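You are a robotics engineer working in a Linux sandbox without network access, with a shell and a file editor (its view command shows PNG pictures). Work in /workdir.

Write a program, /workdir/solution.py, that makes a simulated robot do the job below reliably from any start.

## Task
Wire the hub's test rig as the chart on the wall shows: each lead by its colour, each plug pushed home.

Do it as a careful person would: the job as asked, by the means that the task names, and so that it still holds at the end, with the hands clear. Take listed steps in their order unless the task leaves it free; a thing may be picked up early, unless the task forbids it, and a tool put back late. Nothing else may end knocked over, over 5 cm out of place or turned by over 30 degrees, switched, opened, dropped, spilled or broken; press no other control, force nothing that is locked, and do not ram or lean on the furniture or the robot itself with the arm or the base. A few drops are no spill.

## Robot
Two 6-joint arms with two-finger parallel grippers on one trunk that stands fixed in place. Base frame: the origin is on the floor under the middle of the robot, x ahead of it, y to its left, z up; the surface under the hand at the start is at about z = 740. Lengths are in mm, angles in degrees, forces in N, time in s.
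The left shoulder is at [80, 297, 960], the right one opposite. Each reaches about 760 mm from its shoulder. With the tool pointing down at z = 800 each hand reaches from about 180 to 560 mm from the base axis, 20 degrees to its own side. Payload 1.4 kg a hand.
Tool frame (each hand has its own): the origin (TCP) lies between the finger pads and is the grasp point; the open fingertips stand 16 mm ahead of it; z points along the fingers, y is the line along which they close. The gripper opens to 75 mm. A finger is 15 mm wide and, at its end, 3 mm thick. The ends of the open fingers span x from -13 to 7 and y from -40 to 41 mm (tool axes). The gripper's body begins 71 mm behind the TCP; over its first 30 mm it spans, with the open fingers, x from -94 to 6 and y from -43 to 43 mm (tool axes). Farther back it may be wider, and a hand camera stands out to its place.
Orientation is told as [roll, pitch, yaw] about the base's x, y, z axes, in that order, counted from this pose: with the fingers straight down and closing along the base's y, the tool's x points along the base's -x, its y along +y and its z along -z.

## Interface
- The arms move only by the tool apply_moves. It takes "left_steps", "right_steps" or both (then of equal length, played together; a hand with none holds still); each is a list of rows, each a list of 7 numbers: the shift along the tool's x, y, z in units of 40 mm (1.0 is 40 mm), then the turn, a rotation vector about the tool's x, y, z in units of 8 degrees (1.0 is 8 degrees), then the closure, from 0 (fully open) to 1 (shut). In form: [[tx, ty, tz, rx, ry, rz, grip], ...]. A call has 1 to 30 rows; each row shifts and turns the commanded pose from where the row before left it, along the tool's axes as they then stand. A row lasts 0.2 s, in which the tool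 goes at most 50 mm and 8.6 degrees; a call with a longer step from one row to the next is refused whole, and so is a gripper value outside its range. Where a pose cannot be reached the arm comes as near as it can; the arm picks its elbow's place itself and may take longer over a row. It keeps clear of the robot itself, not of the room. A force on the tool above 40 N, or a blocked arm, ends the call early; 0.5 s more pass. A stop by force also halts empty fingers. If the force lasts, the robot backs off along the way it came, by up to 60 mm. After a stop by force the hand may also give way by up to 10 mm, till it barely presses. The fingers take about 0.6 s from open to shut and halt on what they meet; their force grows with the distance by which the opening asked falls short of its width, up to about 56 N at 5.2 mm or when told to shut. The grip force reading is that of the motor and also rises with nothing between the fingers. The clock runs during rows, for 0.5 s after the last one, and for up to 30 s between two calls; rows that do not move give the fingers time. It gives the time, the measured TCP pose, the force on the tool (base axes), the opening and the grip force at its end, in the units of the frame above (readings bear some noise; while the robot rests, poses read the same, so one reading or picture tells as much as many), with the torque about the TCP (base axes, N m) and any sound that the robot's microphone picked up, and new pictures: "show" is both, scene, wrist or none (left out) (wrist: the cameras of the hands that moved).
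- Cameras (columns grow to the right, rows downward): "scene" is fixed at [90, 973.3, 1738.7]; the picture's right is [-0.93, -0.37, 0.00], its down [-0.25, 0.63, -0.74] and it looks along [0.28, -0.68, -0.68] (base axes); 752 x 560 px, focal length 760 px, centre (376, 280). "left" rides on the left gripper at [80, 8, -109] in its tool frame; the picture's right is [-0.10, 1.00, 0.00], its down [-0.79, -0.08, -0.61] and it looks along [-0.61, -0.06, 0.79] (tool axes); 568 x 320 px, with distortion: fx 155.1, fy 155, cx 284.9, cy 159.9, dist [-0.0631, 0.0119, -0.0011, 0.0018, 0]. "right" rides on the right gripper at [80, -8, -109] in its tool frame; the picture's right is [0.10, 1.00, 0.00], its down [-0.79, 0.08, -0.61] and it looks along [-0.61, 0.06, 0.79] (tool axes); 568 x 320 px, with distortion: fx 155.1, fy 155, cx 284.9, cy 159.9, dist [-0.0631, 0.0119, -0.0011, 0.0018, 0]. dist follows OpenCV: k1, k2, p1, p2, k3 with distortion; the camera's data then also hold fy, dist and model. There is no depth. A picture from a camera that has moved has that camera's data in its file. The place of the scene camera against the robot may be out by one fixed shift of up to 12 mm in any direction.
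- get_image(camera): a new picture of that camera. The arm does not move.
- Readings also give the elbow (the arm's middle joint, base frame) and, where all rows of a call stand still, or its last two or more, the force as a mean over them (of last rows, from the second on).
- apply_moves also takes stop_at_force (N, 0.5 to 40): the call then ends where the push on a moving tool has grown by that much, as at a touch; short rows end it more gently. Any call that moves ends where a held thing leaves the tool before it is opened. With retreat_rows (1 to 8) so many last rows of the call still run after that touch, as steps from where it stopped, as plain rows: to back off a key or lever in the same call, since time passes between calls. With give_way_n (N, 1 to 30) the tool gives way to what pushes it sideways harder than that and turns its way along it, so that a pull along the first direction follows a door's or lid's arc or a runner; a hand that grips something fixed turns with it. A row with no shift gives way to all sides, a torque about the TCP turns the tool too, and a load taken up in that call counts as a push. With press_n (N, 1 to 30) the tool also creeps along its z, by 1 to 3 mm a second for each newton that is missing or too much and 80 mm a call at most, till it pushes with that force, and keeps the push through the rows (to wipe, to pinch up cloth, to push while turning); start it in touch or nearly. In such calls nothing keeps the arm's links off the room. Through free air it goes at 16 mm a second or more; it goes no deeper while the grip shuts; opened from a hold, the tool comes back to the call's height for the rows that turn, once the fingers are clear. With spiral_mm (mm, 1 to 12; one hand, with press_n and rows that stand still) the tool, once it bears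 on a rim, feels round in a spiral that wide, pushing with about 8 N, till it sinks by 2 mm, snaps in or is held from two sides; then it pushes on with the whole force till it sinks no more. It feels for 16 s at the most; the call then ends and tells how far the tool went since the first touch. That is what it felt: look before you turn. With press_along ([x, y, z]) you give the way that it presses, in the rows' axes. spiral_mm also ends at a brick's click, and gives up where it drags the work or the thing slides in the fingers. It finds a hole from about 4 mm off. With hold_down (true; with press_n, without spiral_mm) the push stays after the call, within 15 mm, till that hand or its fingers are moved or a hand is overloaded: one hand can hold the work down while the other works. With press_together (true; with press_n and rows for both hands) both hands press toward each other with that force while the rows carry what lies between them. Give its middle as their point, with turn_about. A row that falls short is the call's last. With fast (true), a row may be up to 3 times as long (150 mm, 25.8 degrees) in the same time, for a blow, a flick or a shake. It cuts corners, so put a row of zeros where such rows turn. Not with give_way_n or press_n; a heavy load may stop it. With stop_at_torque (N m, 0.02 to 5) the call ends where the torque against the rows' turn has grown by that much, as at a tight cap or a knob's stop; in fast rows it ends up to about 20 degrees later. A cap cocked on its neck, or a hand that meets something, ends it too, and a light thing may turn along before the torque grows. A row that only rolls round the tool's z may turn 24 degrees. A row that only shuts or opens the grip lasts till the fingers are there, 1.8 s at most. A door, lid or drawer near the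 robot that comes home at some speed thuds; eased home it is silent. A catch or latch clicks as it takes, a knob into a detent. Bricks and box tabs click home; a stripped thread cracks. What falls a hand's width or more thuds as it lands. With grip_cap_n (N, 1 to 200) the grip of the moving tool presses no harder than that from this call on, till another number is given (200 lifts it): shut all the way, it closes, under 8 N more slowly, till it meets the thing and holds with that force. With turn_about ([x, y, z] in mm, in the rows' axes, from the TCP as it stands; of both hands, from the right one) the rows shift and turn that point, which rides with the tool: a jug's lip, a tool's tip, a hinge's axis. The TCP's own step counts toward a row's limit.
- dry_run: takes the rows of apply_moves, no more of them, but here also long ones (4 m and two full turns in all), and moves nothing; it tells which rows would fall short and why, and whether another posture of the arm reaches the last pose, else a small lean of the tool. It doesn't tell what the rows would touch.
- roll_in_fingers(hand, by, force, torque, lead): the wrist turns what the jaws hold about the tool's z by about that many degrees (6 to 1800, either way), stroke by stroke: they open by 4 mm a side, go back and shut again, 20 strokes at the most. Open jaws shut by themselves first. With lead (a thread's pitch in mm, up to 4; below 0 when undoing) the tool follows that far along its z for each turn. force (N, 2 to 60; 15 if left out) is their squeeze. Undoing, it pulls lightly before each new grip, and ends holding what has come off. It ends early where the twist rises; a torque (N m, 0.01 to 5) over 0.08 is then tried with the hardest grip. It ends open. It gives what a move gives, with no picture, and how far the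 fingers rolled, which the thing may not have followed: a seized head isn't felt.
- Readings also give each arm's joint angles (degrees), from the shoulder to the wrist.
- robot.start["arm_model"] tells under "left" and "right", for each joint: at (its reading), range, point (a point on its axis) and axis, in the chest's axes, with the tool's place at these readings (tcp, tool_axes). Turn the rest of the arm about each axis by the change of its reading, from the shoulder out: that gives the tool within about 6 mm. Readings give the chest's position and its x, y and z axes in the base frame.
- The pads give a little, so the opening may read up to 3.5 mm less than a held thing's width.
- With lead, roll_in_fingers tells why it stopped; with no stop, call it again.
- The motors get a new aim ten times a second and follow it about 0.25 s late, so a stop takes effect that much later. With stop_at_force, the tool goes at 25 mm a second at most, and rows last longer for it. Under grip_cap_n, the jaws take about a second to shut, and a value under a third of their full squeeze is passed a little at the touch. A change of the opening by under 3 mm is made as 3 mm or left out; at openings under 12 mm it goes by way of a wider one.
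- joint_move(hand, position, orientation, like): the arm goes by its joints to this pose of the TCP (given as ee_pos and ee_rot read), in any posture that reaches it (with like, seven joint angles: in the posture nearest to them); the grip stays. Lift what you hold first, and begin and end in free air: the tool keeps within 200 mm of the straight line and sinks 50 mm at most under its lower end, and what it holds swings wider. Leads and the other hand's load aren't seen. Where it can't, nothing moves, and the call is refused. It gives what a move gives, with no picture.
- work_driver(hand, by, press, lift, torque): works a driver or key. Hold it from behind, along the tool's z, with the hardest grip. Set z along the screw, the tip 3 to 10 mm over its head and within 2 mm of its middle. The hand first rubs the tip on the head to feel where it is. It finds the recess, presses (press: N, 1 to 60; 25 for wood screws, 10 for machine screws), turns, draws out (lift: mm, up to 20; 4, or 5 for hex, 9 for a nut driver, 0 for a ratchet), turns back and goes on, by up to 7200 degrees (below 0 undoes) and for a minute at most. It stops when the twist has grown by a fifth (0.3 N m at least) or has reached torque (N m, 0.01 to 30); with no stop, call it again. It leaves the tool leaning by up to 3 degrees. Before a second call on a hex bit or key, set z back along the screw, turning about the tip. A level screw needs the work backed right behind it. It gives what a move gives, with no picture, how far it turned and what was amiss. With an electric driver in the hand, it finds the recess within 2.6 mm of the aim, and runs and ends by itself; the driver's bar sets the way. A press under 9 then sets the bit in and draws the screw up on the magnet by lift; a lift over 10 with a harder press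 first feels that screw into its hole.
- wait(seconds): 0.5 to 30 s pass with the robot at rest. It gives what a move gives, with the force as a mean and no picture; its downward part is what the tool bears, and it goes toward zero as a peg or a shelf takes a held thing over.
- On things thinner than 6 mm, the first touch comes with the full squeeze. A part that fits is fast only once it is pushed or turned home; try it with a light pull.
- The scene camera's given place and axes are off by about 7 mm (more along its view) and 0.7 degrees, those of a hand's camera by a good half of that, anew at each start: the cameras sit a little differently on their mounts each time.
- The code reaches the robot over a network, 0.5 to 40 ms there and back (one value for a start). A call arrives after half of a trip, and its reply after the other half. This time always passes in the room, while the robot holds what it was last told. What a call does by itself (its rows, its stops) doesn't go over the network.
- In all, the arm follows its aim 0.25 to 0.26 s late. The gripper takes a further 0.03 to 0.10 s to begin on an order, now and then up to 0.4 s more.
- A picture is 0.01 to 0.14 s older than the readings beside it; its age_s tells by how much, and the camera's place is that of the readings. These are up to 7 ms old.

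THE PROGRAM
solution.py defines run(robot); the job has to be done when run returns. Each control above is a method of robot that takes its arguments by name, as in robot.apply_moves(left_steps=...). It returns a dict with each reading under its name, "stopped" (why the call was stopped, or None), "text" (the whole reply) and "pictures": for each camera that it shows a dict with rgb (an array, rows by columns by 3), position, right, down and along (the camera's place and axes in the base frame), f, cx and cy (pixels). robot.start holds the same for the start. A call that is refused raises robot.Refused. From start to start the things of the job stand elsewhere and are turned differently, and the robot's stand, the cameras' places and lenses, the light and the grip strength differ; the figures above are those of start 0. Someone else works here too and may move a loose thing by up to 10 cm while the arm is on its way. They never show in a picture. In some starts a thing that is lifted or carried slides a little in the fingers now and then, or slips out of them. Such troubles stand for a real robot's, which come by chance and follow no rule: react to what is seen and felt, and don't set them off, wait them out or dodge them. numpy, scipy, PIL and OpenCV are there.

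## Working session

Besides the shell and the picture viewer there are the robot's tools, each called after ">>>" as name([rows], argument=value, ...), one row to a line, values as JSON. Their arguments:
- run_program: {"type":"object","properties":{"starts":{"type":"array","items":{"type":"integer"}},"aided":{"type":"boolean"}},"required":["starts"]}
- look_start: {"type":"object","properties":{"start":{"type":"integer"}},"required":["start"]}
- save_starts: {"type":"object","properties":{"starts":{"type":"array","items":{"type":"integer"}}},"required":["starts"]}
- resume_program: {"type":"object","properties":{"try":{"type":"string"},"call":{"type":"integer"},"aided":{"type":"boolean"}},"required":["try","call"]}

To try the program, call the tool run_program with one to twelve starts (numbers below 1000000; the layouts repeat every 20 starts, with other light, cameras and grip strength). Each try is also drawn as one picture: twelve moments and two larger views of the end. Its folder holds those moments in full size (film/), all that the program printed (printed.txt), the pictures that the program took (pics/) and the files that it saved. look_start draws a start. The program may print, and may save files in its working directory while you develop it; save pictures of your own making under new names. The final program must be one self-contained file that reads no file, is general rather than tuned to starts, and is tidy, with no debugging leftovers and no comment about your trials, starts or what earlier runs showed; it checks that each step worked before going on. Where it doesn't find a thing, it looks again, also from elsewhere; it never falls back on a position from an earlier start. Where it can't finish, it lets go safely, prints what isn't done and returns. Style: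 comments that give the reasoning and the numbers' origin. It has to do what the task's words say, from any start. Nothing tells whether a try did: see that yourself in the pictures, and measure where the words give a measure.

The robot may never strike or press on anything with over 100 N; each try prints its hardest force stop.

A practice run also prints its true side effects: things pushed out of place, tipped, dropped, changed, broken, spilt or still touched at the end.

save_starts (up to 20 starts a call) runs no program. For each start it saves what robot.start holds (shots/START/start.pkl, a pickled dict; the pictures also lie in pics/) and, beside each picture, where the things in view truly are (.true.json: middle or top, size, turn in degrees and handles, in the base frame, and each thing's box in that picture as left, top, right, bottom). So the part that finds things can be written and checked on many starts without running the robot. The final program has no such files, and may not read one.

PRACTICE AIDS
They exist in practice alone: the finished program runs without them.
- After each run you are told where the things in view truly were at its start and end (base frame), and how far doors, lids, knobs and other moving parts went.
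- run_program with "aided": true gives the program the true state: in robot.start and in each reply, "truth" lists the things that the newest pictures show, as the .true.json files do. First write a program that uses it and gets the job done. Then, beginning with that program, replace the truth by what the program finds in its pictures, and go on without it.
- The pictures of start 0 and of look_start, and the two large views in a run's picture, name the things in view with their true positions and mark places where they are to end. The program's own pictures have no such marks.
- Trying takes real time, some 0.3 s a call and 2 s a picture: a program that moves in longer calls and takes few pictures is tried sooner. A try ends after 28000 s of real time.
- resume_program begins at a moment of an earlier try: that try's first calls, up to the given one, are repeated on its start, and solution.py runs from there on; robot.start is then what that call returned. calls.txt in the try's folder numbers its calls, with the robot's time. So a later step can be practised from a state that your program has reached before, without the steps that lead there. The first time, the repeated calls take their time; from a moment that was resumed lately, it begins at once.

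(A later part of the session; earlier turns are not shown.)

View /workdir/dev/sc0.png

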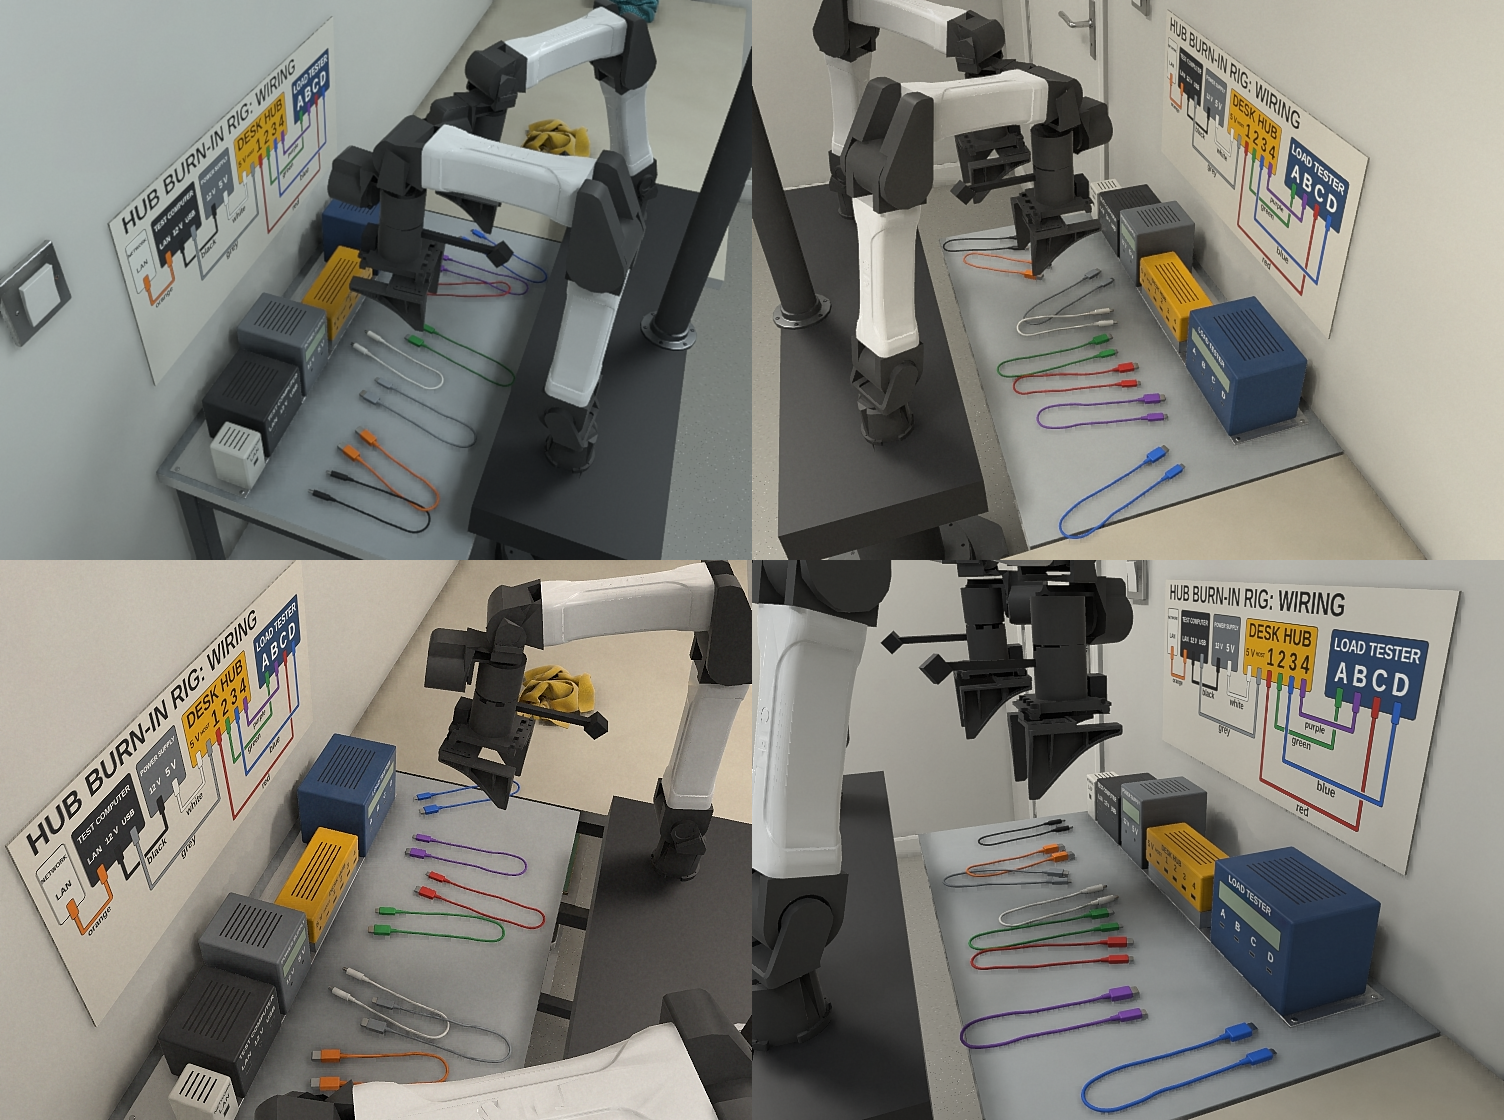

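View /workdir/dev/a.png

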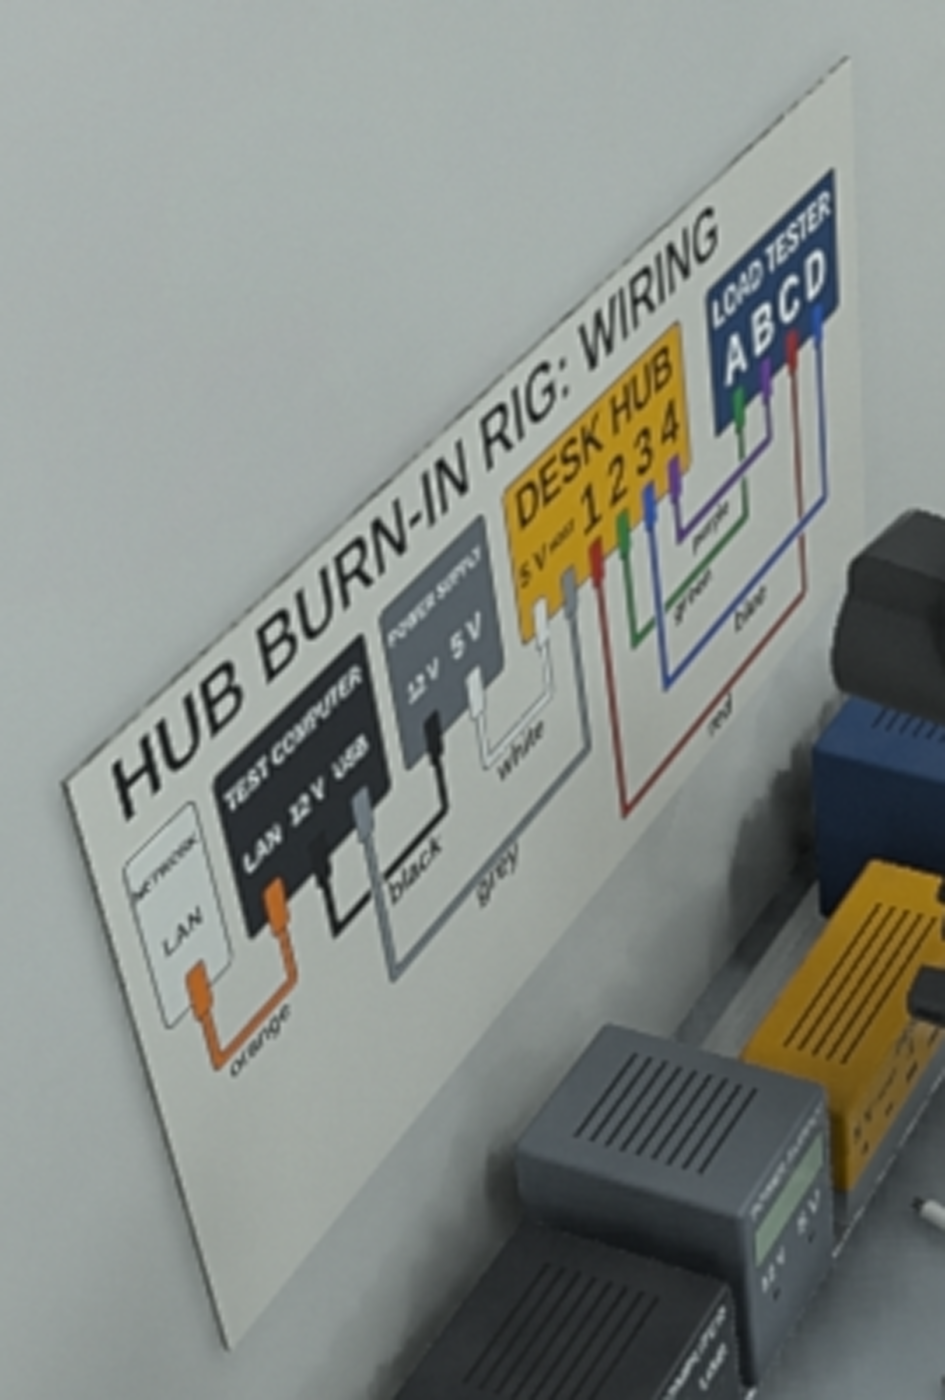

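View /workdir/dev/sc4.png

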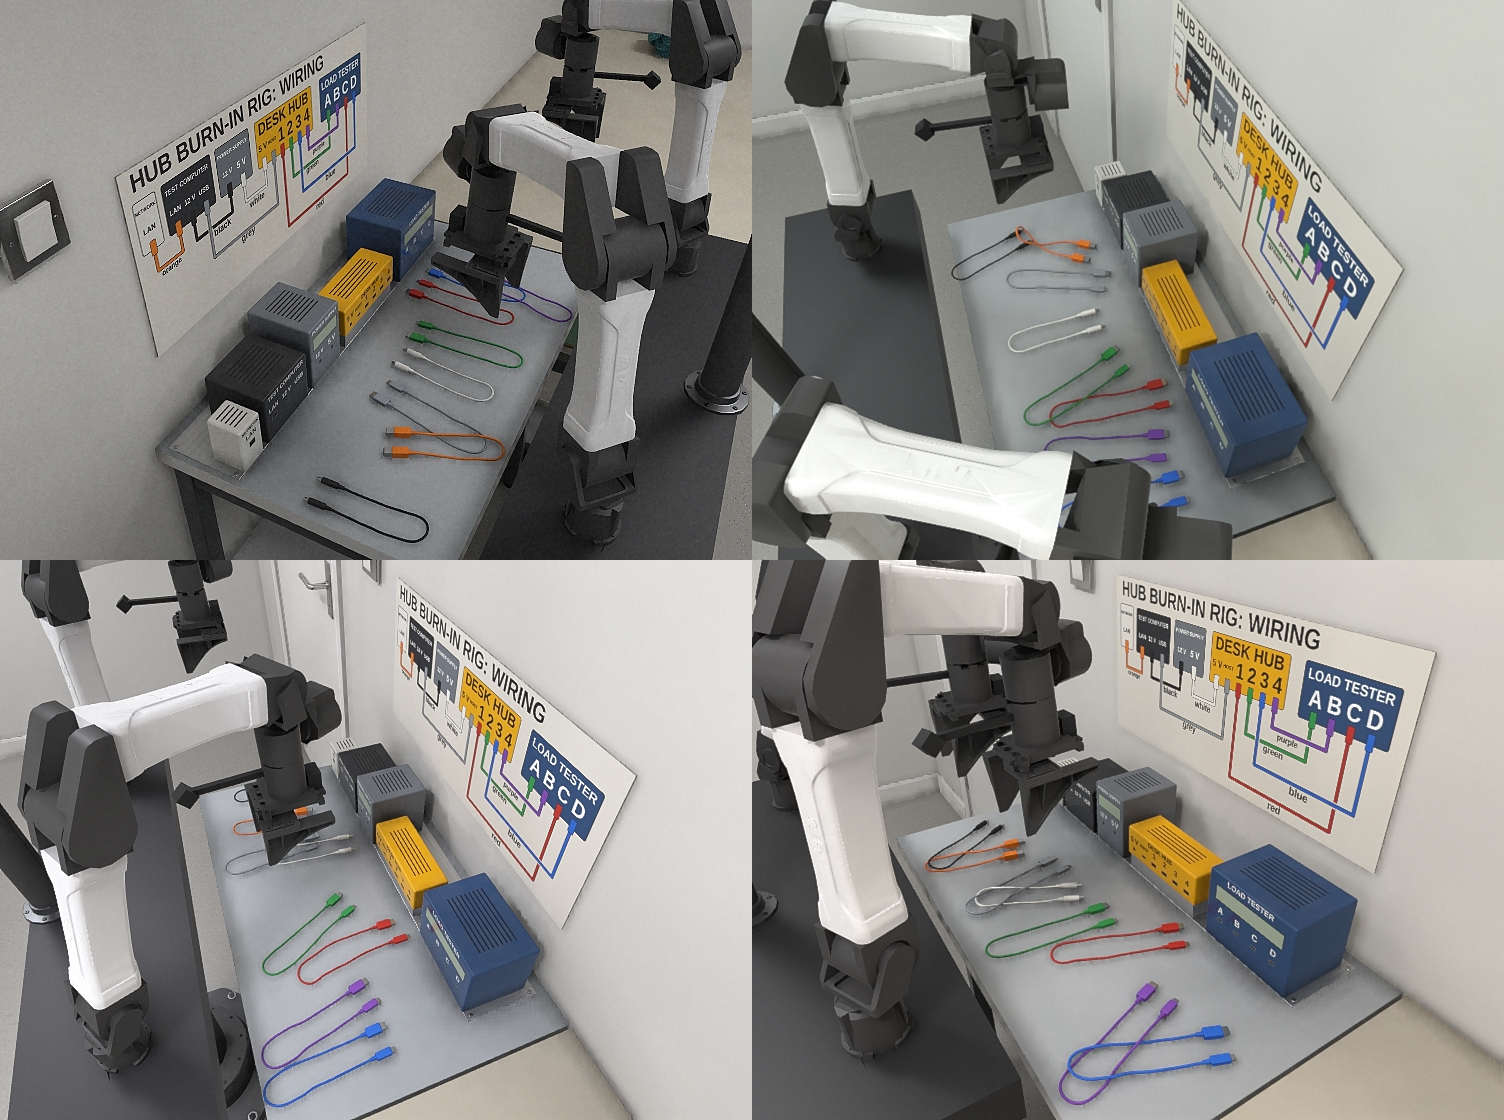

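View /workdir/dev/sc8.png

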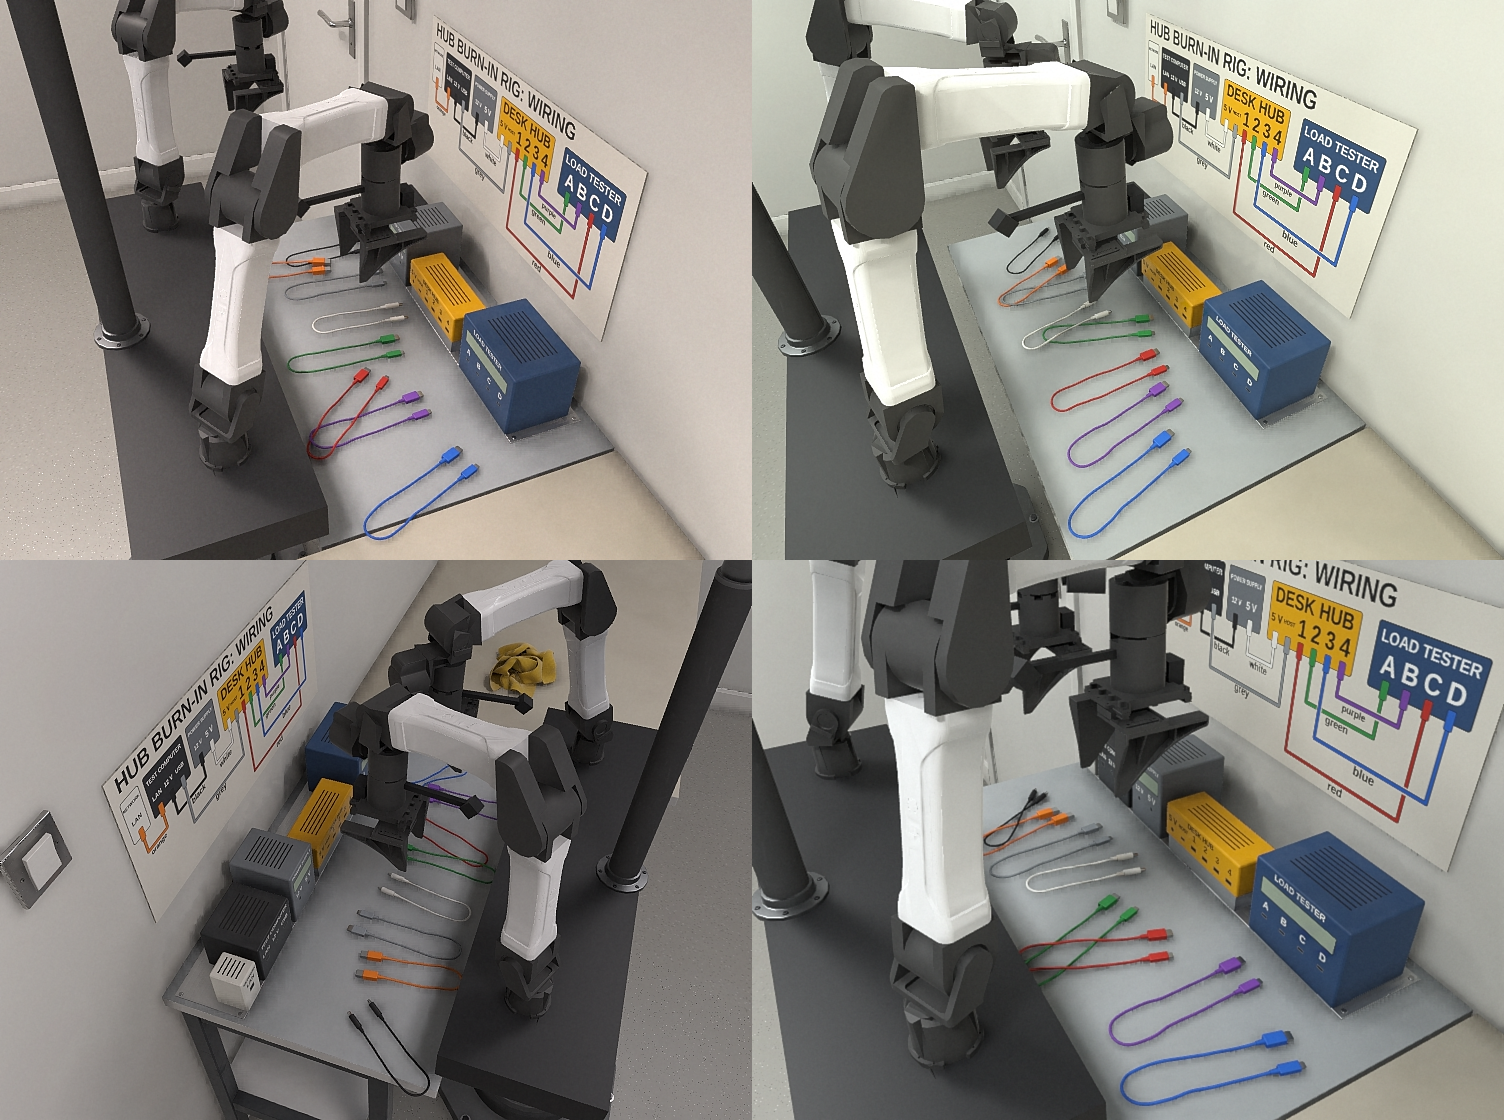

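View /workdir/dev/sc12.png

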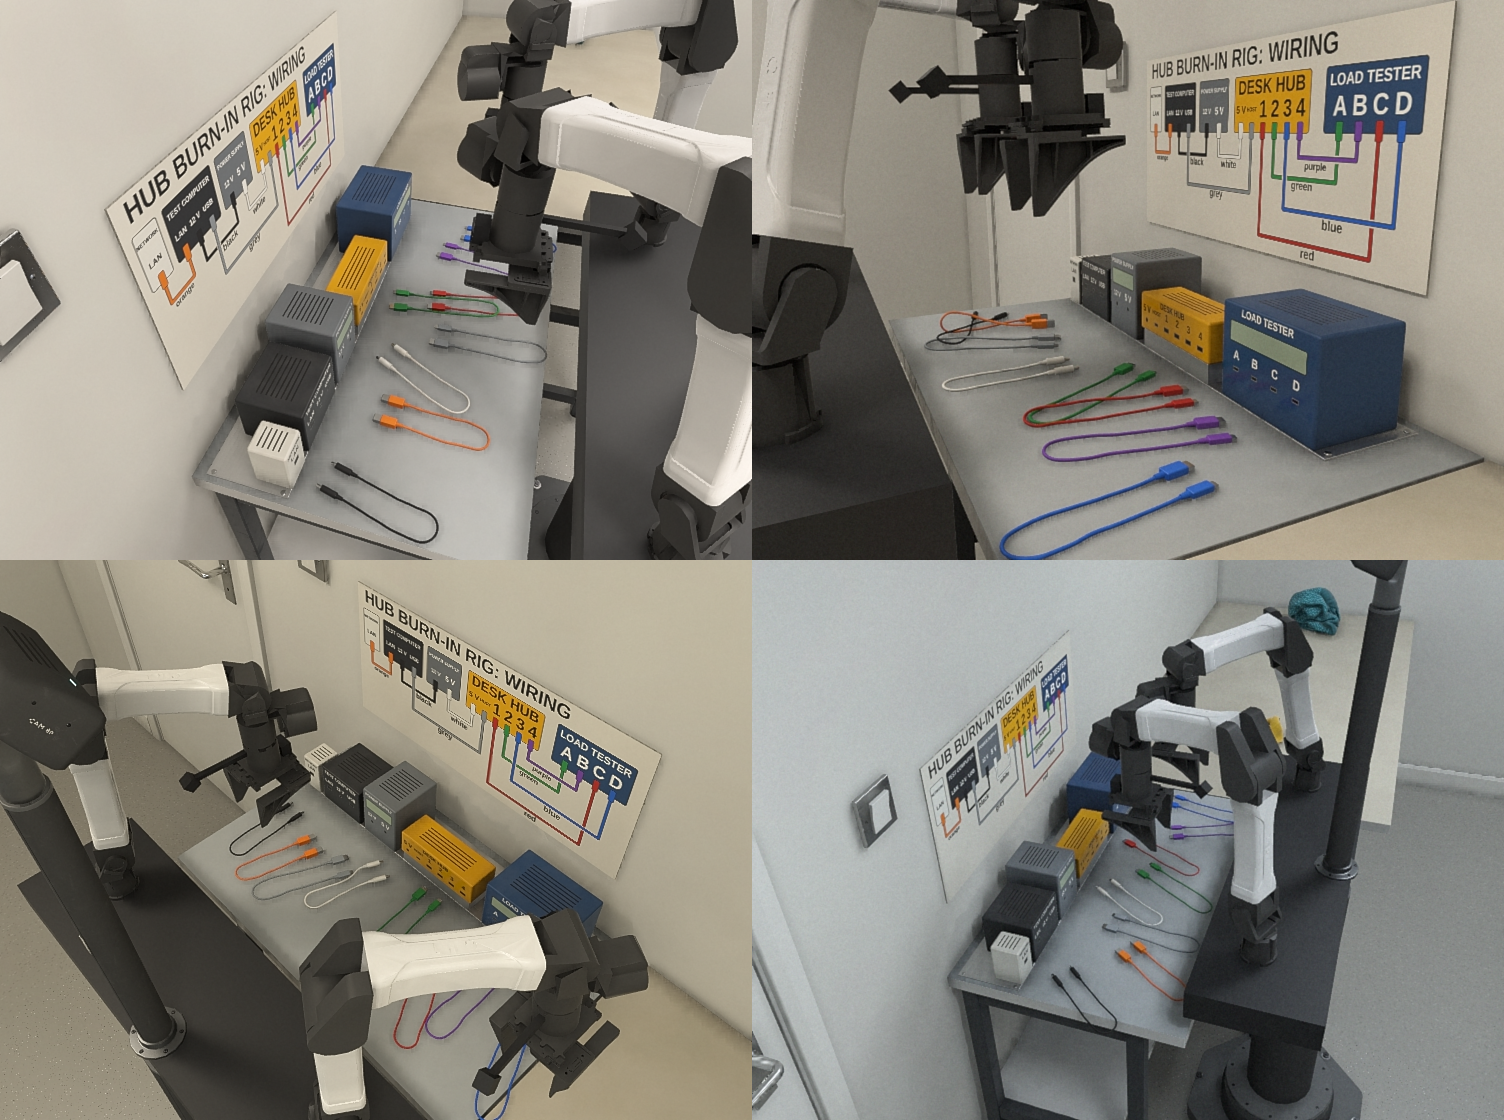

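View /workdir/dev/sc16.png

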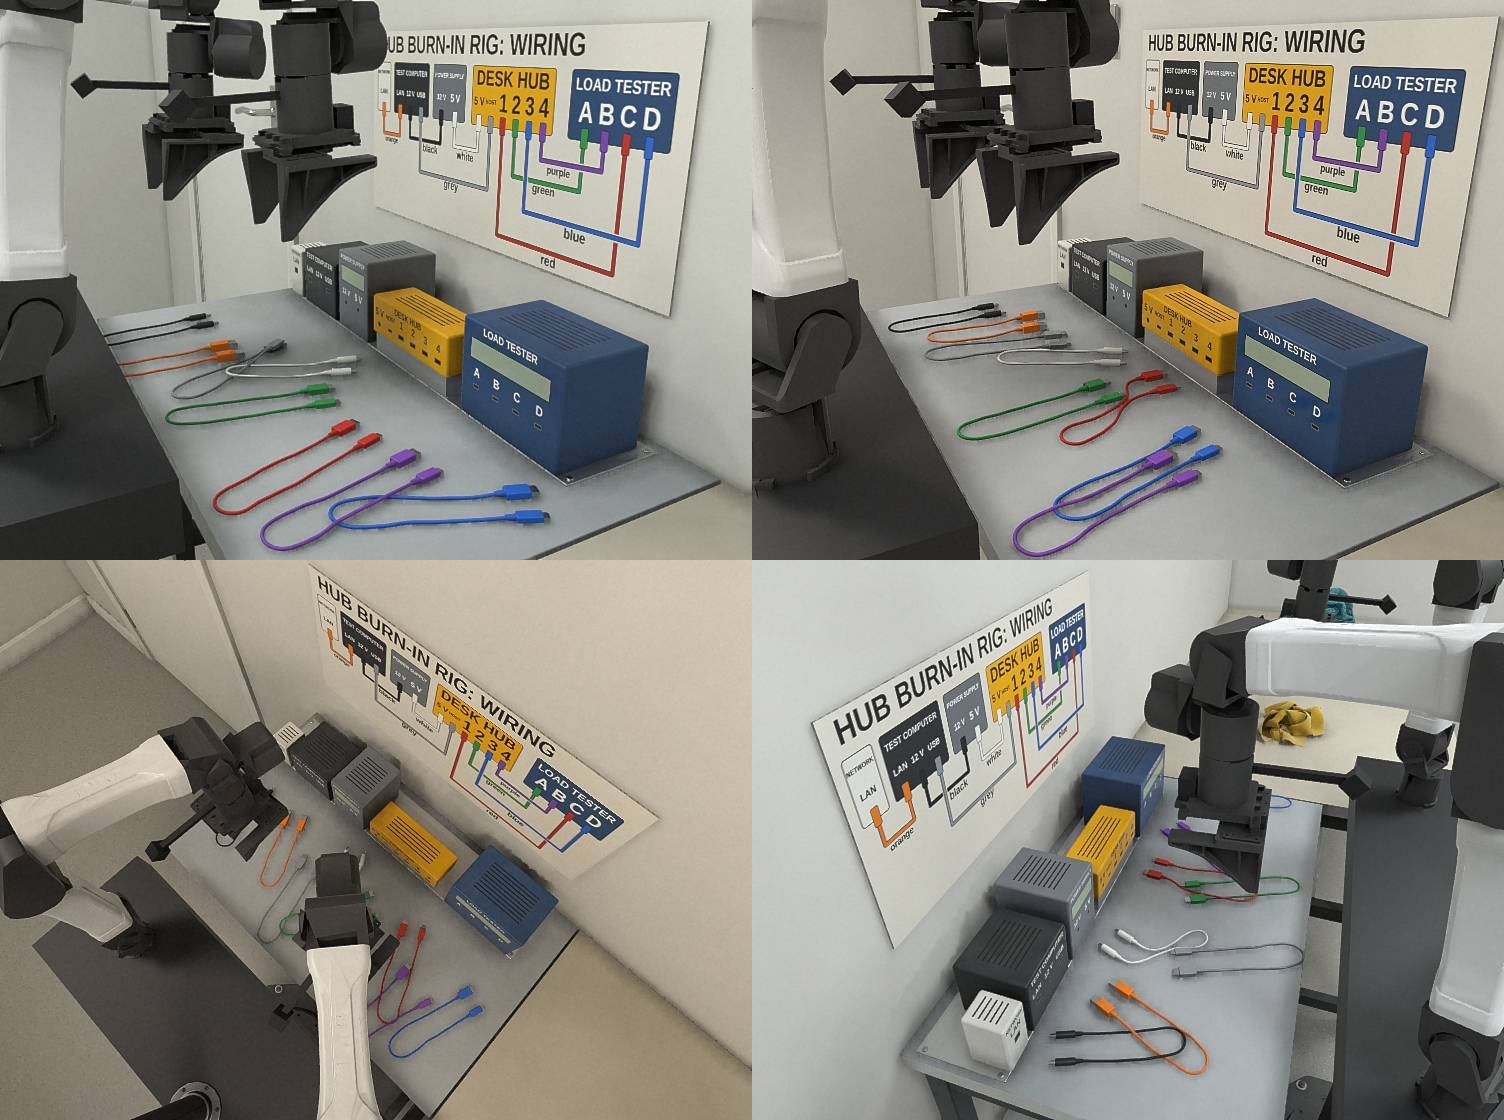

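```bash
cd /workdir; python3 -c "
import json,glob,collections,pickle
names=collections.Counter()
for i in range(20):
    for c in ['scene','left','right']:
        T=json.load(open(f'shots/{i}/pics/000_{c}.true.json'))['things']
        for t in T: names[t['name']]+=1
    s=pickle.load(open(f'shots/{i}/start.pkl','rb'))
    p=s['pictures']
    print(i,len(T),s['left_ee_pos'],s['left_ee_rot'],s['right_ee_pos'],s['right_ee_rot'],s['chest position'],p['scene']['position'],p['scene']['f'],p['left']['f'],p['left']['cx'],p['left']['dist'],p['left']['rgb'].shape)
print(names)
"
```

```text
0 16 [294.1, 261.8, 1030.6] [-0.9, -0.2, 0.0] [270.7, -30.4, 996.4] [0.8, -0.1, 0.3] [-0.2, -0.1, 960.0] [  90.   973.3 1738.7] 760.1 155.1 284.9 [-0.0631  0.0119 -0.0011  0.0018  0.    ] (320, 568, 3)
1 16 [259.4, 80.7, 996.4] [-0.8, 0.0, -0.4] [298.5, -150.5, 996.2] [1.0, -0.6, 0.2] [-0.0, -0.0, 960.1] [  126.7 -1067.3  1612.3] 745.7 155.1 284.9 [-0.0631  0.0119 -0.0011  0.0018  0.    ] (320, 568, 3)
2 16 [283.4, 428.9, 994.0] [0.9, 0.7, 0.3] [313.0, -240.0, 995.2] [0.7, -0.3, 0.0] [0.1, -0.1, 959.9] [ 229.5  568.  1644.8] 730.8 155.1 284.9 [-0.0631  0.0119 -0.0011  0.0018  0.    ] (320, 568, 3)
3 16 [292.6, 166.5, 995.3] [0.2, -0.8, 0.1] [311.4, -125.1, 996.4] [0.3, -0.9, 0.3] [0.1, -0.0, 960.0] [ 168.7 -820.5 1218.4] 631.1 155.1 284.9 [-0.0631  0.0119 -0.0011  0.0018  0.    ] (320, 568, 3)
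4 16 [259.7, 91.7, 995.1] [0.1, -0.9, -0.2] [269.1, -457.4, 994.0] [-0.1, 0.1, -0.1] [-0.2, -0.2, 960.0] [  43.1  918.8 1639.2] 751.1 155.1 284.9 [-0.0631  0.0119 -0.0011  0.0018  0.    ] (320, 568, 3)
5 16 [321.1, 234.7, 995.8] [0.4, -0.8, 0.1] [285.3, -433.6, 992.5] [-0.9, 0.0, -0.4] [0.0, 0.1, 960.1] [ 289.6 -571.3 1680.8] 600.4 155.1 284.9 [-0.0631  0.0119 -0.0011  0.0018  0.    ] (320, 568, 3)
6 16 [271.5, 451.7, 1026.3] [1.0, 0.2, 0.3] [310.5, -121.2, 996.7] [1.0, -0.5, 0.3] [0.0, 0.0, 960.1] [ 287.4 -660.9 1521.9] 489.5 155.1 284.9 [-0.0631  0.0119 -0.0011  0.0018  0.    ] (320, 568, 3)
7 16 [273.4, 30.4, 996.6] [-0.2, -0.8, -0.1] [285.6, -173.0, 995.5] [0.6, -0.3, 0.0] [0.1, -0.1, 960.1] [  45.3 -792.1 1361.1] 587.0 155.1 284.9 [-0.0631  0.0119 -0.0011  0.0018  0.    ] (320, 568, 3)
8 16 [256.7, 467.1, 993.7] [1.1, 0.3, 0.3] [311.4, -118.6, 996.8] [1.0, -0.2, 0.0] [-0.0, 0.0, 960.0] [  12.8 -956.1 1642.1] 725.0 155.1 284.9 [-0.0631  0.0119 -0.0011  0.0018  0.    ] (320, 568, 3)
9 16 [308.1, 134.4, 995.5] [0.3, -0.7, -0.2] [330.3, -219.3, 995.3] [-0.6, -0.4, 0.0] [-0.0, 0.1, 959.9] [ 156.  -726.9 1426.9] 520.9 155.1 284.9 [-0.0631  0.0119 -0.0011  0.0018  0.    ] (320, 568, 3)
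10 16 [286.3, 177.8, 995.5] [0.3, -0.9, -0.1] [267.6, -63.2, 996.2] [0.3, -0.8, 0.2] [0.0, -0.0, 960.1] [  85.1  894.2 1815.7] 709.0 155.1 284.9 [-0.0631  0.0119 -0.0011  0.0018  0.    ] (320, 568, 3)
11 16 [310.2, 131.0, 995.6] [0.1, -1.0, -0.3] [293.2, -167.8, 1029.1] [0.1, -1.5, 0.1] [0.1, 0.0, 960.2] [   7.5 -762.4 1387.1] 678.4 155.1 284.9 [-0.0631  0.0119 -0.0011  0.0018  0.    ] (320, 568, 3)
12 16 [265.2, 73.5, 995.8] [0.0, -0.8, -0.2] [289.9, -170.7, 1017.2] [-0.2, -0.9, 0.2] [0.1, 0.1, 960.2] [ 307.7  626.  1485.6] 533.5 155.1 284.9 [-0.0631  0.0119 -0.0011  0.0018  0.    ] (320, 568, 3)
13 16 [313.9, 112.9, 996.3] [-0.9, -0.1, 0.0] [312.6, -120.4, 996.2] [-0.1, -0.7, 0.3] [-0.0, 0.0, 960.0] [  92.5 -803.1 1063.1] 659.4 155.1 284.9 [-0.0631  0.0119 -0.0011  0.0018  0.    ] (320, 568, 3)
14 16 [287.9, 172.3, 994.9] [-0.2, -0.6, 0.0] [267.5, -453.8, 1017.2] [-1.3, 0.5, -0.7] [0.0, 0.1, 960.0] [-137.1 -631.7 1923. ] 739.0 155.1 284.9 [-0.0631  0.0119 -0.0011  0.0018  0.    ] (320, 568, 3)
15 16 [285.1, 177.6, 995.8] [0.1, -0.7, -0.2] [267.0, -67.9, 996.3] [0.5, -1.1, 0.2] [0.0, 0.2, 960.0] [ -59.8 1317.6 1852. ] 769.3 155.1 284.9 [-0.0631  0.0119 -0.0011  0.0018  0.    ] (320, 568, 3)
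16 16 [272.8, 44.0, 996.2] [-0.6, -1.2, -0.3] [328.0, -217.6, 995.7] [0.7, 0.1, 0.1] [-0.1, -0.1, 960.1] [  57.2 -930.5 1165.5] 734.3 155.1 284.9 [-0.0631  0.0119 -0.0011  0.0018  0.    ] (320, 568, 3)
17 16 [264.4, 68.9, 996.5] [-0.9, -0.3, -0.3] [283.7, -178.0, 995.1] [-0.5, -0.1, 0.1] [0.0, -0.2, 960.2] [  60.7 -806.7 1145.4] 695.7 155.1 284.9 [-0.0631  0.0119 -0.0011  0.0018  0.    ] (320, 568, 3)
18 16 [302.7, 252.5, 995.6] [-0.8, -0.4, 0.0] [273.5, -21.2, 996.4] [0.1, -0.6, 0.3] [-0.1, -0.0, 960.1] [ 257.5 -127.8 1773.9] 481.5 155.1 284.9 [-0.0631  0.0119 -0.0011  0.0018  0.    ] (320, 568, 3)
19 16 [298.2, 148.3, 996.3] [-1.0, -0.4, -0.4] [274.2, -448.7, 1027.0] [-1.0, 0.2, -0.3] [0.1, 0.2, 960.0] [ 274.1  695.4 1415.1] 564.6 155.1 284.9 [-0.0631  0.0119 -0.0011  0.0018  0.    ] (320, 568, 3)
Counter({'black round plug': 120, 'orange network plug': 120, 'white round plug': 120, 'black test lead': 60, 'orange test lead': 60, 'grey test lead': 60, 'grey wide plug': 60, 'grey narrow plug': 60, 'white test lead': 60, 'green test lead': 60, 'green wide plug': 60, 'green narrow plug': 60, 'red test lead': 60})
```

>>> look_start(start=17)

```text
time: 0.0
left_ee_pos: [264.4, 68.9, 996.5]
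left_ee_rot: [-0.9, -0.3, -0.3]
left_wrist_force: [0.0, -0.2, -0.2]
left_wrist_torque: [0.02, 0.0, 0.01]
left_opening: 74.9
left_grip_force: 0.1
left_joint angles: [42.8, 14.1, 0.0, 84.9, 80.2, 89.6, 42.5]
left_elbow: [122.0, 243.1, 1215.8]
right_ee_pos: [283.7, -178.0, 995.1]
right_ee_rot: [-0.5, -0.1, 0.1]
right_wrist_force: [-0.2, 0.0, 0.4]
right_wrist_torque: [-0.04, 0.01, -0.01]
right_opening: 74.9
right_grip_force: 0.0
right_joint angles: [24.8, 4.9, 0.0, 96.0, 79.1, 90.5, 24.7]
right_elbow: [98.9, -281.9, 1223.1]
chest position: [0.0, -0.2, 960.2]
chest axes: [[1.0, 0.0, 0.0], [0.0, 1.0, 0.0], [0.0, 0.0, 1.0]]
pictures: runs/002_start17/pics/000_scene.png, runs/002_start17/pics/000_right.png, runs/002_start17/pics/000_left.png
```

```bash
cd /workdir; cat > dev/geo.py <<'E'
import numpy as np, cv2, json, pickle
from scipy.spatial.transform import Rotation as Rot
R0=np.diag([-1.,1,-1])
def rpy2R(r): return Rot.from_euler('xyz',r,degrees=True).as_matrix()@R0
def R2rpy(R): return Rot.from_matrix(R@R0).as_euler('xyz',degrees=True)
class Cam:
    def __init__(s,p):
        s.p=np.array(p['position'],float)
        R=np.array([p['right'],p['down'],p['along']],float).T
        u,_,v=np.linalg.svd(R); s.R=u@v
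        s.f=np.array([p['f'],p.get('fy',p['f'])]); s.c=np.array([p['cx'],p['cy']])
        s.d=np.array(p.get('dist',[0,0,0,0,0]),float); s.rgb=p.get('rgb')
    def proj(s,P):
        q=(np.asarray(P,float)-s.p)@s.R
        x=q[...,0]/q[...,2]; y=q[...,1]/q[...,2]; r=x*x+y*y
        k1,k2,p1,p2,k3=s.d
        k=1+r*(k1+r*(k2+r*k3))
        return np.stack([x*k+2*p1*x*y+p2*(r+2*x*x), y*k+p1*(r+2*y*y)+2*p2*x*y],-1)*s.f+s.c
    def ray(s,uv):
        m=(np.asarray(uv,float)-s.c)/s.f; x=m[...,0].copy(); y=m[...,1].copy()
        k1,k2,p1,p2,k3=s.d
        for _ in range(20):
            r=x*x+y*y; k=1+r*(k1+r*(k2+r*k3))
            x,y=(m[...,0]-2*p1*x*y-p2*(r+2*x*x))/k,(m[...,1]-p1*(r+2*y*y)-2*p2*x*y)/k
        return np.stack([x,y,np.ones_like(x)],-1)@s.R.T
    def onz(s,uv,z):
        d=s.ray(uv); return s.p+d*((z-s.p[2])/d[...,2])[...,None]
def load(png):
    p=json.load(open(png[:-4]+'.json')); p['rgb']=cv2.imread(png)[...,::-1].copy(); return Cam(p)
E
python3 -c "
import sys; sys.path.insert(0,'dev')
from geo import *
c=load('shots/17/pics/000_scene.png')
print(c.onz([[583,470],[480,398],[692,437],[310,285],[748,468],[118,312],[205,500]],742))
c=load('shots/0/pics/000_scene.png')
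print(c.onz([[247,492],[160,475],[340,340]],742))
im=cv2.imread('shots/17/pics/000_scene.png')
cv2.imwrite('dev/a.png',cv2.resize(im[60:500,150:752],None,fx=2.6,fy=2.6,interpolation=cv2.INTER_CUBIC))
"
```

```text
[[ 542.88225246 -376.66617793  742.        ]
 [ 546.46842321 -201.43307423  742.        ]
 [ 694.50883651 -388.71559183  742.        ]
 [ 543.30850125  299.19902267  742.        ]
 [ 692.29724483 -456.39149084  742.        ]
 [ 213.29538803  325.74476454  742.        ]
 [ 194.0042267  -237.99359509  742.        ]]
[[500.30605266 469.45406463 742.        ]
 [636.98937528 493.06148032 742.        ]
 [497.2954209  135.85634368 742.        ]]
```

View /workdir/dev/a.png

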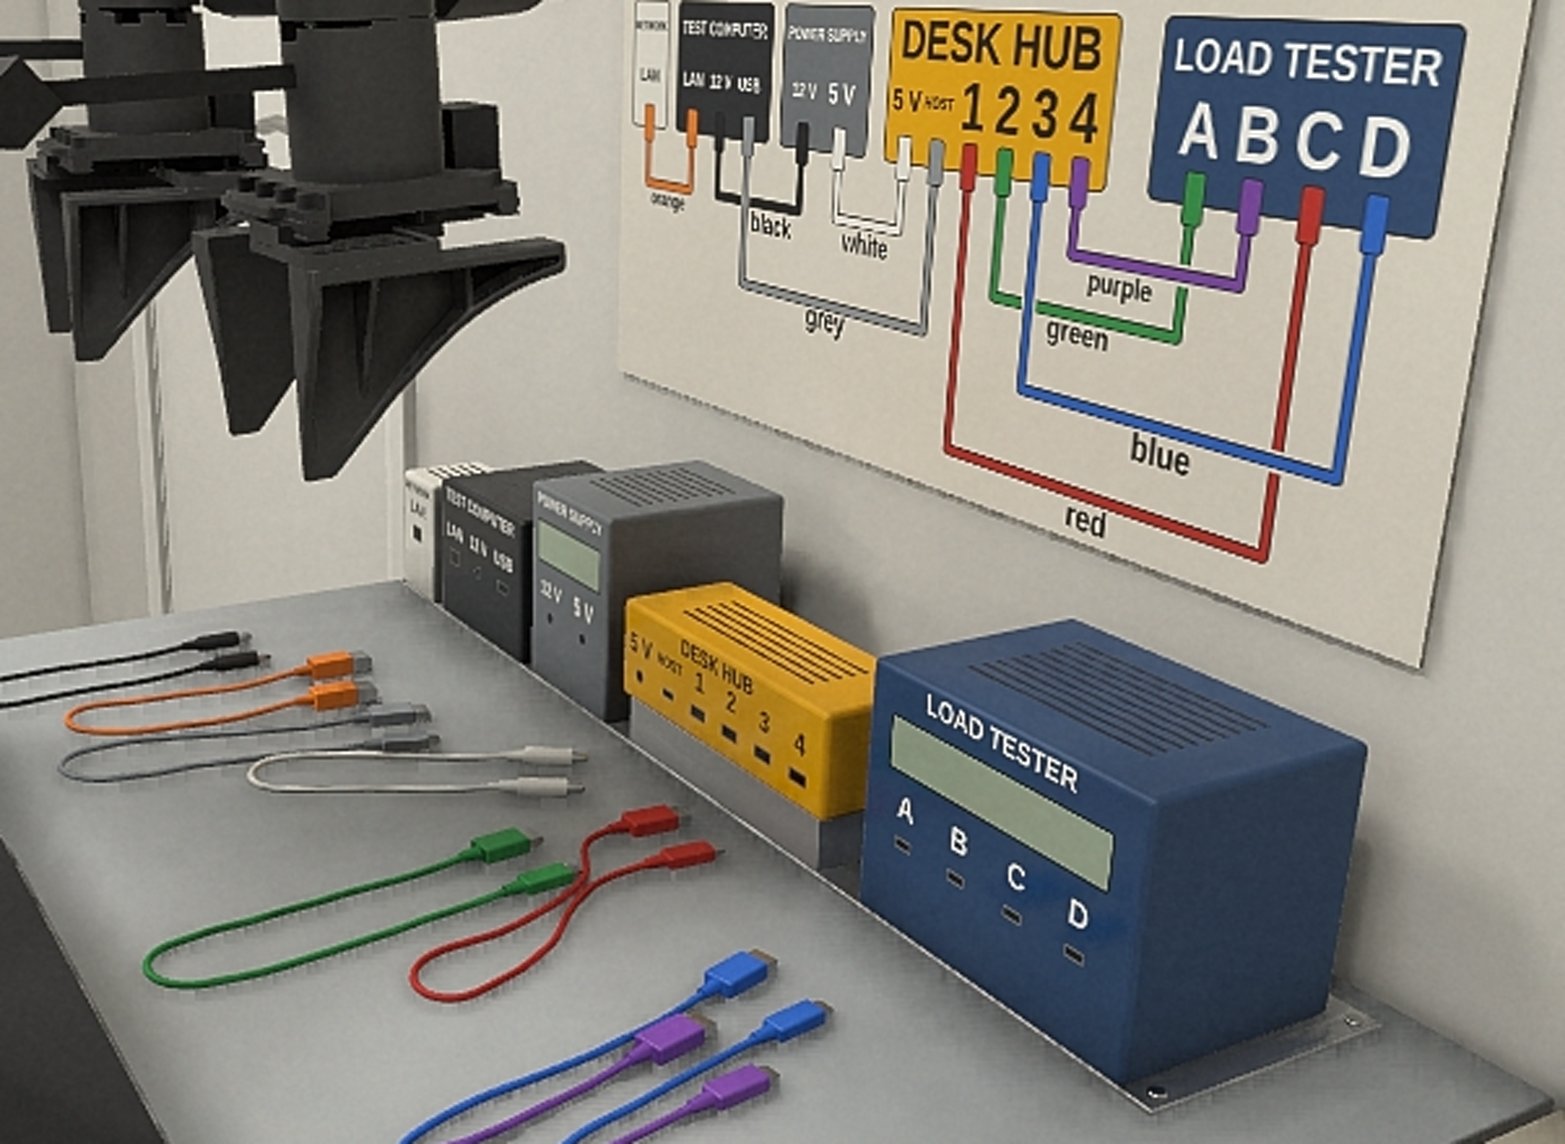

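```bash
cd /workdir; cat > solution.py <<'E'
import numpy as np, os, sys, time, pickle
from scipy.spatial.transform import Rotation as Rot
R0=np.diag([-1.,1,-1])
def rpy2R(r): return Rot.from_euler('xyz',r,degrees=True).as_matrix()@R0
def R2rpy(R): return Rot.from_matrix(R@R0).as_euler('xyz',degrees=True)
def run(robot):
    print(os.getcwd(), os.listdir('.'), os.path.exists('/workdir/dev/geo.py'), [a for a in dir(robot) if not a.startswith('_')])
    st={'r':robot.start}
    def pose(h): return np.array(st['r'][h+'_ee_pos']), rpy2R(st['r'][h+'_ee_rot'])
    def go(h,p,rpy,g=0,show=None,step=30):
        p0,Ra=pose(h); Rb=rpy2R(rpy); p=np.array(p,float)
        rv=Rot.from_matrix(Ra.T@Rb).as_rotvec(degrees=True)
        n=int(max(1,np.ceil(np.linalg.norm(p-p0)/step),np.ceil(np.linalg.norm(rv)/7)))
        rows=[];R=Ra
        for i in range(n):
            rows.append([*(R.T@(p-p0)/n/40),*(rv/n/8),g]); R=R@Rot.from_rotvec(rv/n,degrees=True).as_matrix()
        kw={h+'_steps':rows}
        if show: kw['show']=show
        r=robot.apply_moves(**kw); st['r']=r
        print(h,p,rpy,'->',r[h+'_ee_pos'],r[h+'_ee_rot'],r[h+'_wrist_force'],r[h+'_joint angles'],r['stopped'],r['time'])
        return r
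    r=go('right',[400,-290,900],[0,-30,0],show='wrist'); print(r['text']); print(r.keys())
    for i in range(3):
        r=robot.apply_moves(right_steps=[[0,0,0,0,0,0,0]]); st['r']=r; print('zero',r['right_ee_pos'],r['right_ee_rot'])
    for i in range(6):
        r=robot.apply_moves(right_steps=[[0,1/40,0,0,0,0,0]]); st['r']=r; print('y+1',r['right_ee_pos'],r['right_ee_rot'],r['right_wrist_force'])
    for i in range(6):
        r=robot.apply_moves(right_steps=[[0,-1/40,0,0,0,0,0]]); st['r']=r; print('y-1',r['right_ee_pos'],r['right_ee_rot'],r['right_wrist_force'])
    for i in range(6):
        r=robot.apply_moves(right_steps=[[-1/40,0,0,0,0,0,0]]); st['r']=r; print('x-1',r['right_ee_pos'],r['right_ee_rot'],r['right_wrist_force'])
    for i in range(6):
        r=robot.apply_moves(right_steps=[[1/40,0,0,0,0,0,0]]); st['r']=r; print('x+1',r['right_ee_pos'],r['right_ee_rot'],r['right_wrist_force'])
    go('right',[470,-290,820],[0,-35,0],show='both')
    go('right',[500,-290,805],[0,-35,0],show='wrist')
    go('right',[500,-110,805],[0,-35,0],show='wrist')
    go('right',[500,-110,805],[0,-35,0],g=0.8,show='wrist')
    go('right',[400,-250,950],[0,-20,0],show='wrist')
    go('left',[400,100,900],[0,-30,0],show='wrist')
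    go('left',[500,40,805],[0,-35,0],show='wrist')
    go('left',[500,150,805],[0,-35,0],show='wrist')
    r=go('left',[500,240,805],[0,-35,0],show='both')
    r=robot.get_image(camera='left'); print(r.keys(), r['text'])
    print(robot.dry_run(left_steps=[[0,0,10,0,0,0,0]]))
E
```

```text
(no output)
```

>>> run_program(starts=[17])

```text
start 17: the program ran to its end; ended at 35 s after 39 calls; force stops 0; side effects: none; picture: runs/003_start17/film.png
truly, at the start (base frame, mm): black test lead middle [291.0, 236.0, 742.0]; black round plug middle [385.0, 255.0, 745.0], turned -91.0 degrees; black round plug middle [384.0, 215.0, 745.0], turned -91.0 degrees; orange test lead middle [332.0, 163.0, 742.0]; orange network plug middle [435.0, 179.0, 746.0], turned -88.0 degrees; orange network plug middle [418.0, 131.0, 746.0], turned -92.0 degrees; grey test lead middle [327.0, 98.0, 742.0]; grey wide plug middle [437.0, 94.0, 744.0], turned -101.0 degrees; grey narrow plug middle [428.0, 55.0, 743.0], turned -106.0 degrees; white test lead middle [398.0, 28.0, 742.0]; white round plug middle [490.0, -3.0, 745.0], turned -122.0 degrees; white round plug middle [469.0, -37.0, 745.0], turned -121.0 degrees; green test lead middle [313.0, -117.0, 742.0]; green wide plug middle [419.0, -87.0, 744.0], turned -84.0 degrees; green narrow plug middle [422.0, -127.0, 743.0], turned -84.0 degrees; red test lead middle [405.0, -155.0, 742.0]
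truly, at the end (base frame, mm): black test lead middle [291.0, 236.0, 742.0]; black round plug middle [385.0, 255.0, 745.0], turned -91.0 degrees; black round plug middle [384.0, 215.0, 745.0], turned -91.0 degrees; orange test lead middle [332.0, 163.0, 742.0]; orange network plug middle [435.0, 179.0, 746.0], turned -88.0 degrees; orange network plug middle [418.0, 131.0, 746.0], turned -92.0 degrees; grey test lead middle [327.0, 98.0, 742.0]; grey wide plug middle [437.0, 94.0, 744.0], turned -101.0 degrees; grey narrow plug middle [428.0, 55.0, 743.0], turned -106.0 degrees; white test lead middle [398.0, 28.0, 742.0]; white round plug middle [490.0, -3.0, 745.0], turned -122.0 degrees; white round plug middle [469.0, -37.0, 745.0], turned -121.0 degrees; green test lead middle [313.0, -117.0, 742.0]; green wide plug middle [419.0, -87.0, 744.0], turned -84.0 degrees; green narrow plug middle [422.0, -127.0, 743.0], turned -84.0 degrees; red test lead middle [405.0, -155.0, 742.0]
 [-0.2, -30.1, -0.2] [-0.7, 1.0, 0.0]
x-1 [399.5, -290.2, 902.5] [-0.2, -30.1, -0.2] [-1.4, 0.3, 0.0]
x-1 [399.1, -290.2, 900.9] [-0.3, -29.8, -0.2] [-3.6, 0.2, -0.8]
x-1 [400.0, -290.3, 900.4] [-0.3, -29.7, -0.1] [-3.8, 0.1, -0.6]
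x-1 [403.1, -290.5, 901.8] [-0.3, -30.0, -0.1] [-3.2, 0.8, -1.7]
x-1 [403.5, -290.4, 902.2] [-0.3, -30.0, -0.1] [-6.6, 1.1, -1.0]
x+1 [403.5, -290.2, 902.3] [-0.3, -30.1, -0.1] [-1.2, -0.1, -1.4]
x+1 [403.5, -290.3, 902.3] [-0.3, -30.1, -0.1] [-0.6, 0.3, -0.5]
x+1 [403.5, -290.3, 902.3] [-0.3, -30.1, -0.1] [-0.5, 0.1, -0.1]
x+1 [403.5, -290.1, 902.2] [-0.3, -30.1, -0.1] [-0.8, 0.5, 0.9]
x+1 [403.4, -290.4, 902.2] [-0.3, -30.1, -0.1] [2.1, 0.1, 0.8]
x+1 [403.2, -290.4, 902.0] [-0.3, -30.1, -0.1] [4.2, 0.6, 0.6]
right [ 470. -290.  820.] [0, -35, 0] -> [462.0, -286.7, 816.7] [0.5, -34.3, 0.0] [-6.7, -0.1, 0.6] [2.0, 20.8, 0.0, 124.3, 0.6, 90.6, 1.6] None 22.6
right [ 500. -290.  805.] [0, -35, 0] -> [503.5, -290.7, 809.8] [0.1, -35.6, 0.0] [1.8, 0.1, 0.0] [1.3, 28.4, 0.0, 115.1, 0.8, 90.6, 1.0] None 23.6
right [ 500. -110.  805.] [0, -35, 0] -> [500.0, -112.3, 804.9] [0.5, -35.4, 0.1] [-4.9, -3.1, 0.7] [26.1, 36.3, 0.0, 102.5, 8.5, 104.2, 21.6] None 25.5
right [ 500. -110.  805.] [0, -35, 0] -> [500.2, -109.5, 805.3] [-0.2, -34.9, 0.1] [-3.2, -2.1, 0.6] [26.6, 36.9, 0.0, 101.0, 10.2, 105.0, 22.3] None 26.7
right [ 400. -250.  950.] [0, -20, 0] -> [399.1, -247.6, 937.9] [-0.7, -19.3, -0.4] [0.5, 1.2, -1.0] [9.5, 8.2, 0.0, 105.2, 47.7, 94.0, 9.4] None 28.8
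left [400. 100. 900.] [0, -30, 0] -> [398.8, 96.6, 905.7] [-0.6, -30.0, 0.2] [-1.5, 0.5, 2.4] [34.5, 14.1, 0.0, 107.6, 32.6, 106.0, 30.8] None 30.6
left [500.  40. 805.] [0, -35, 0] -> [492.8, 43.4, 800.2] [0.0, -34.5, 0.0] [-5.5, 4.0, 1.9] [34.4, 42.9, 0.0, 91.0, 16.5, 108.7, 29.4] None 32.3
left [500. 150. 805.] [0, -35, 0] -> [505.5, 149.5, 798.8] [1.4, -34.5, -0.1] [4.4, -2.0, -0.8] [21.7, 36.0, 0.0, 104.4, 7.4, 103.4, 18.1] None 33.6
left [500. 240. 805.] [0, -35, 0] -> [500.9, 241.9, 806.0] [-0.2, -34.8, 0.0] [3.8, -0.8, -0.4] [8.6, 29.6, 0.0, 113.8, 2.0, 94.7, 7.1] None 34.9
dict_keys(['stopped', 'text', 'taken', 'pictures']) taken
{'stopped': None, 'text': 'left hand would fall short: row 1 (row 1: the arm is stretched; short by 115.0 mm and 0.0 degrees; no clear posture reaches the last pose from here)', 'left hand would fall short': 'row 1 (row 1: the arm is stretched; short by 115.0 mm and 0.0 degrees; no clear posture reaches the last pose from here)', 'pictures': {}}
```

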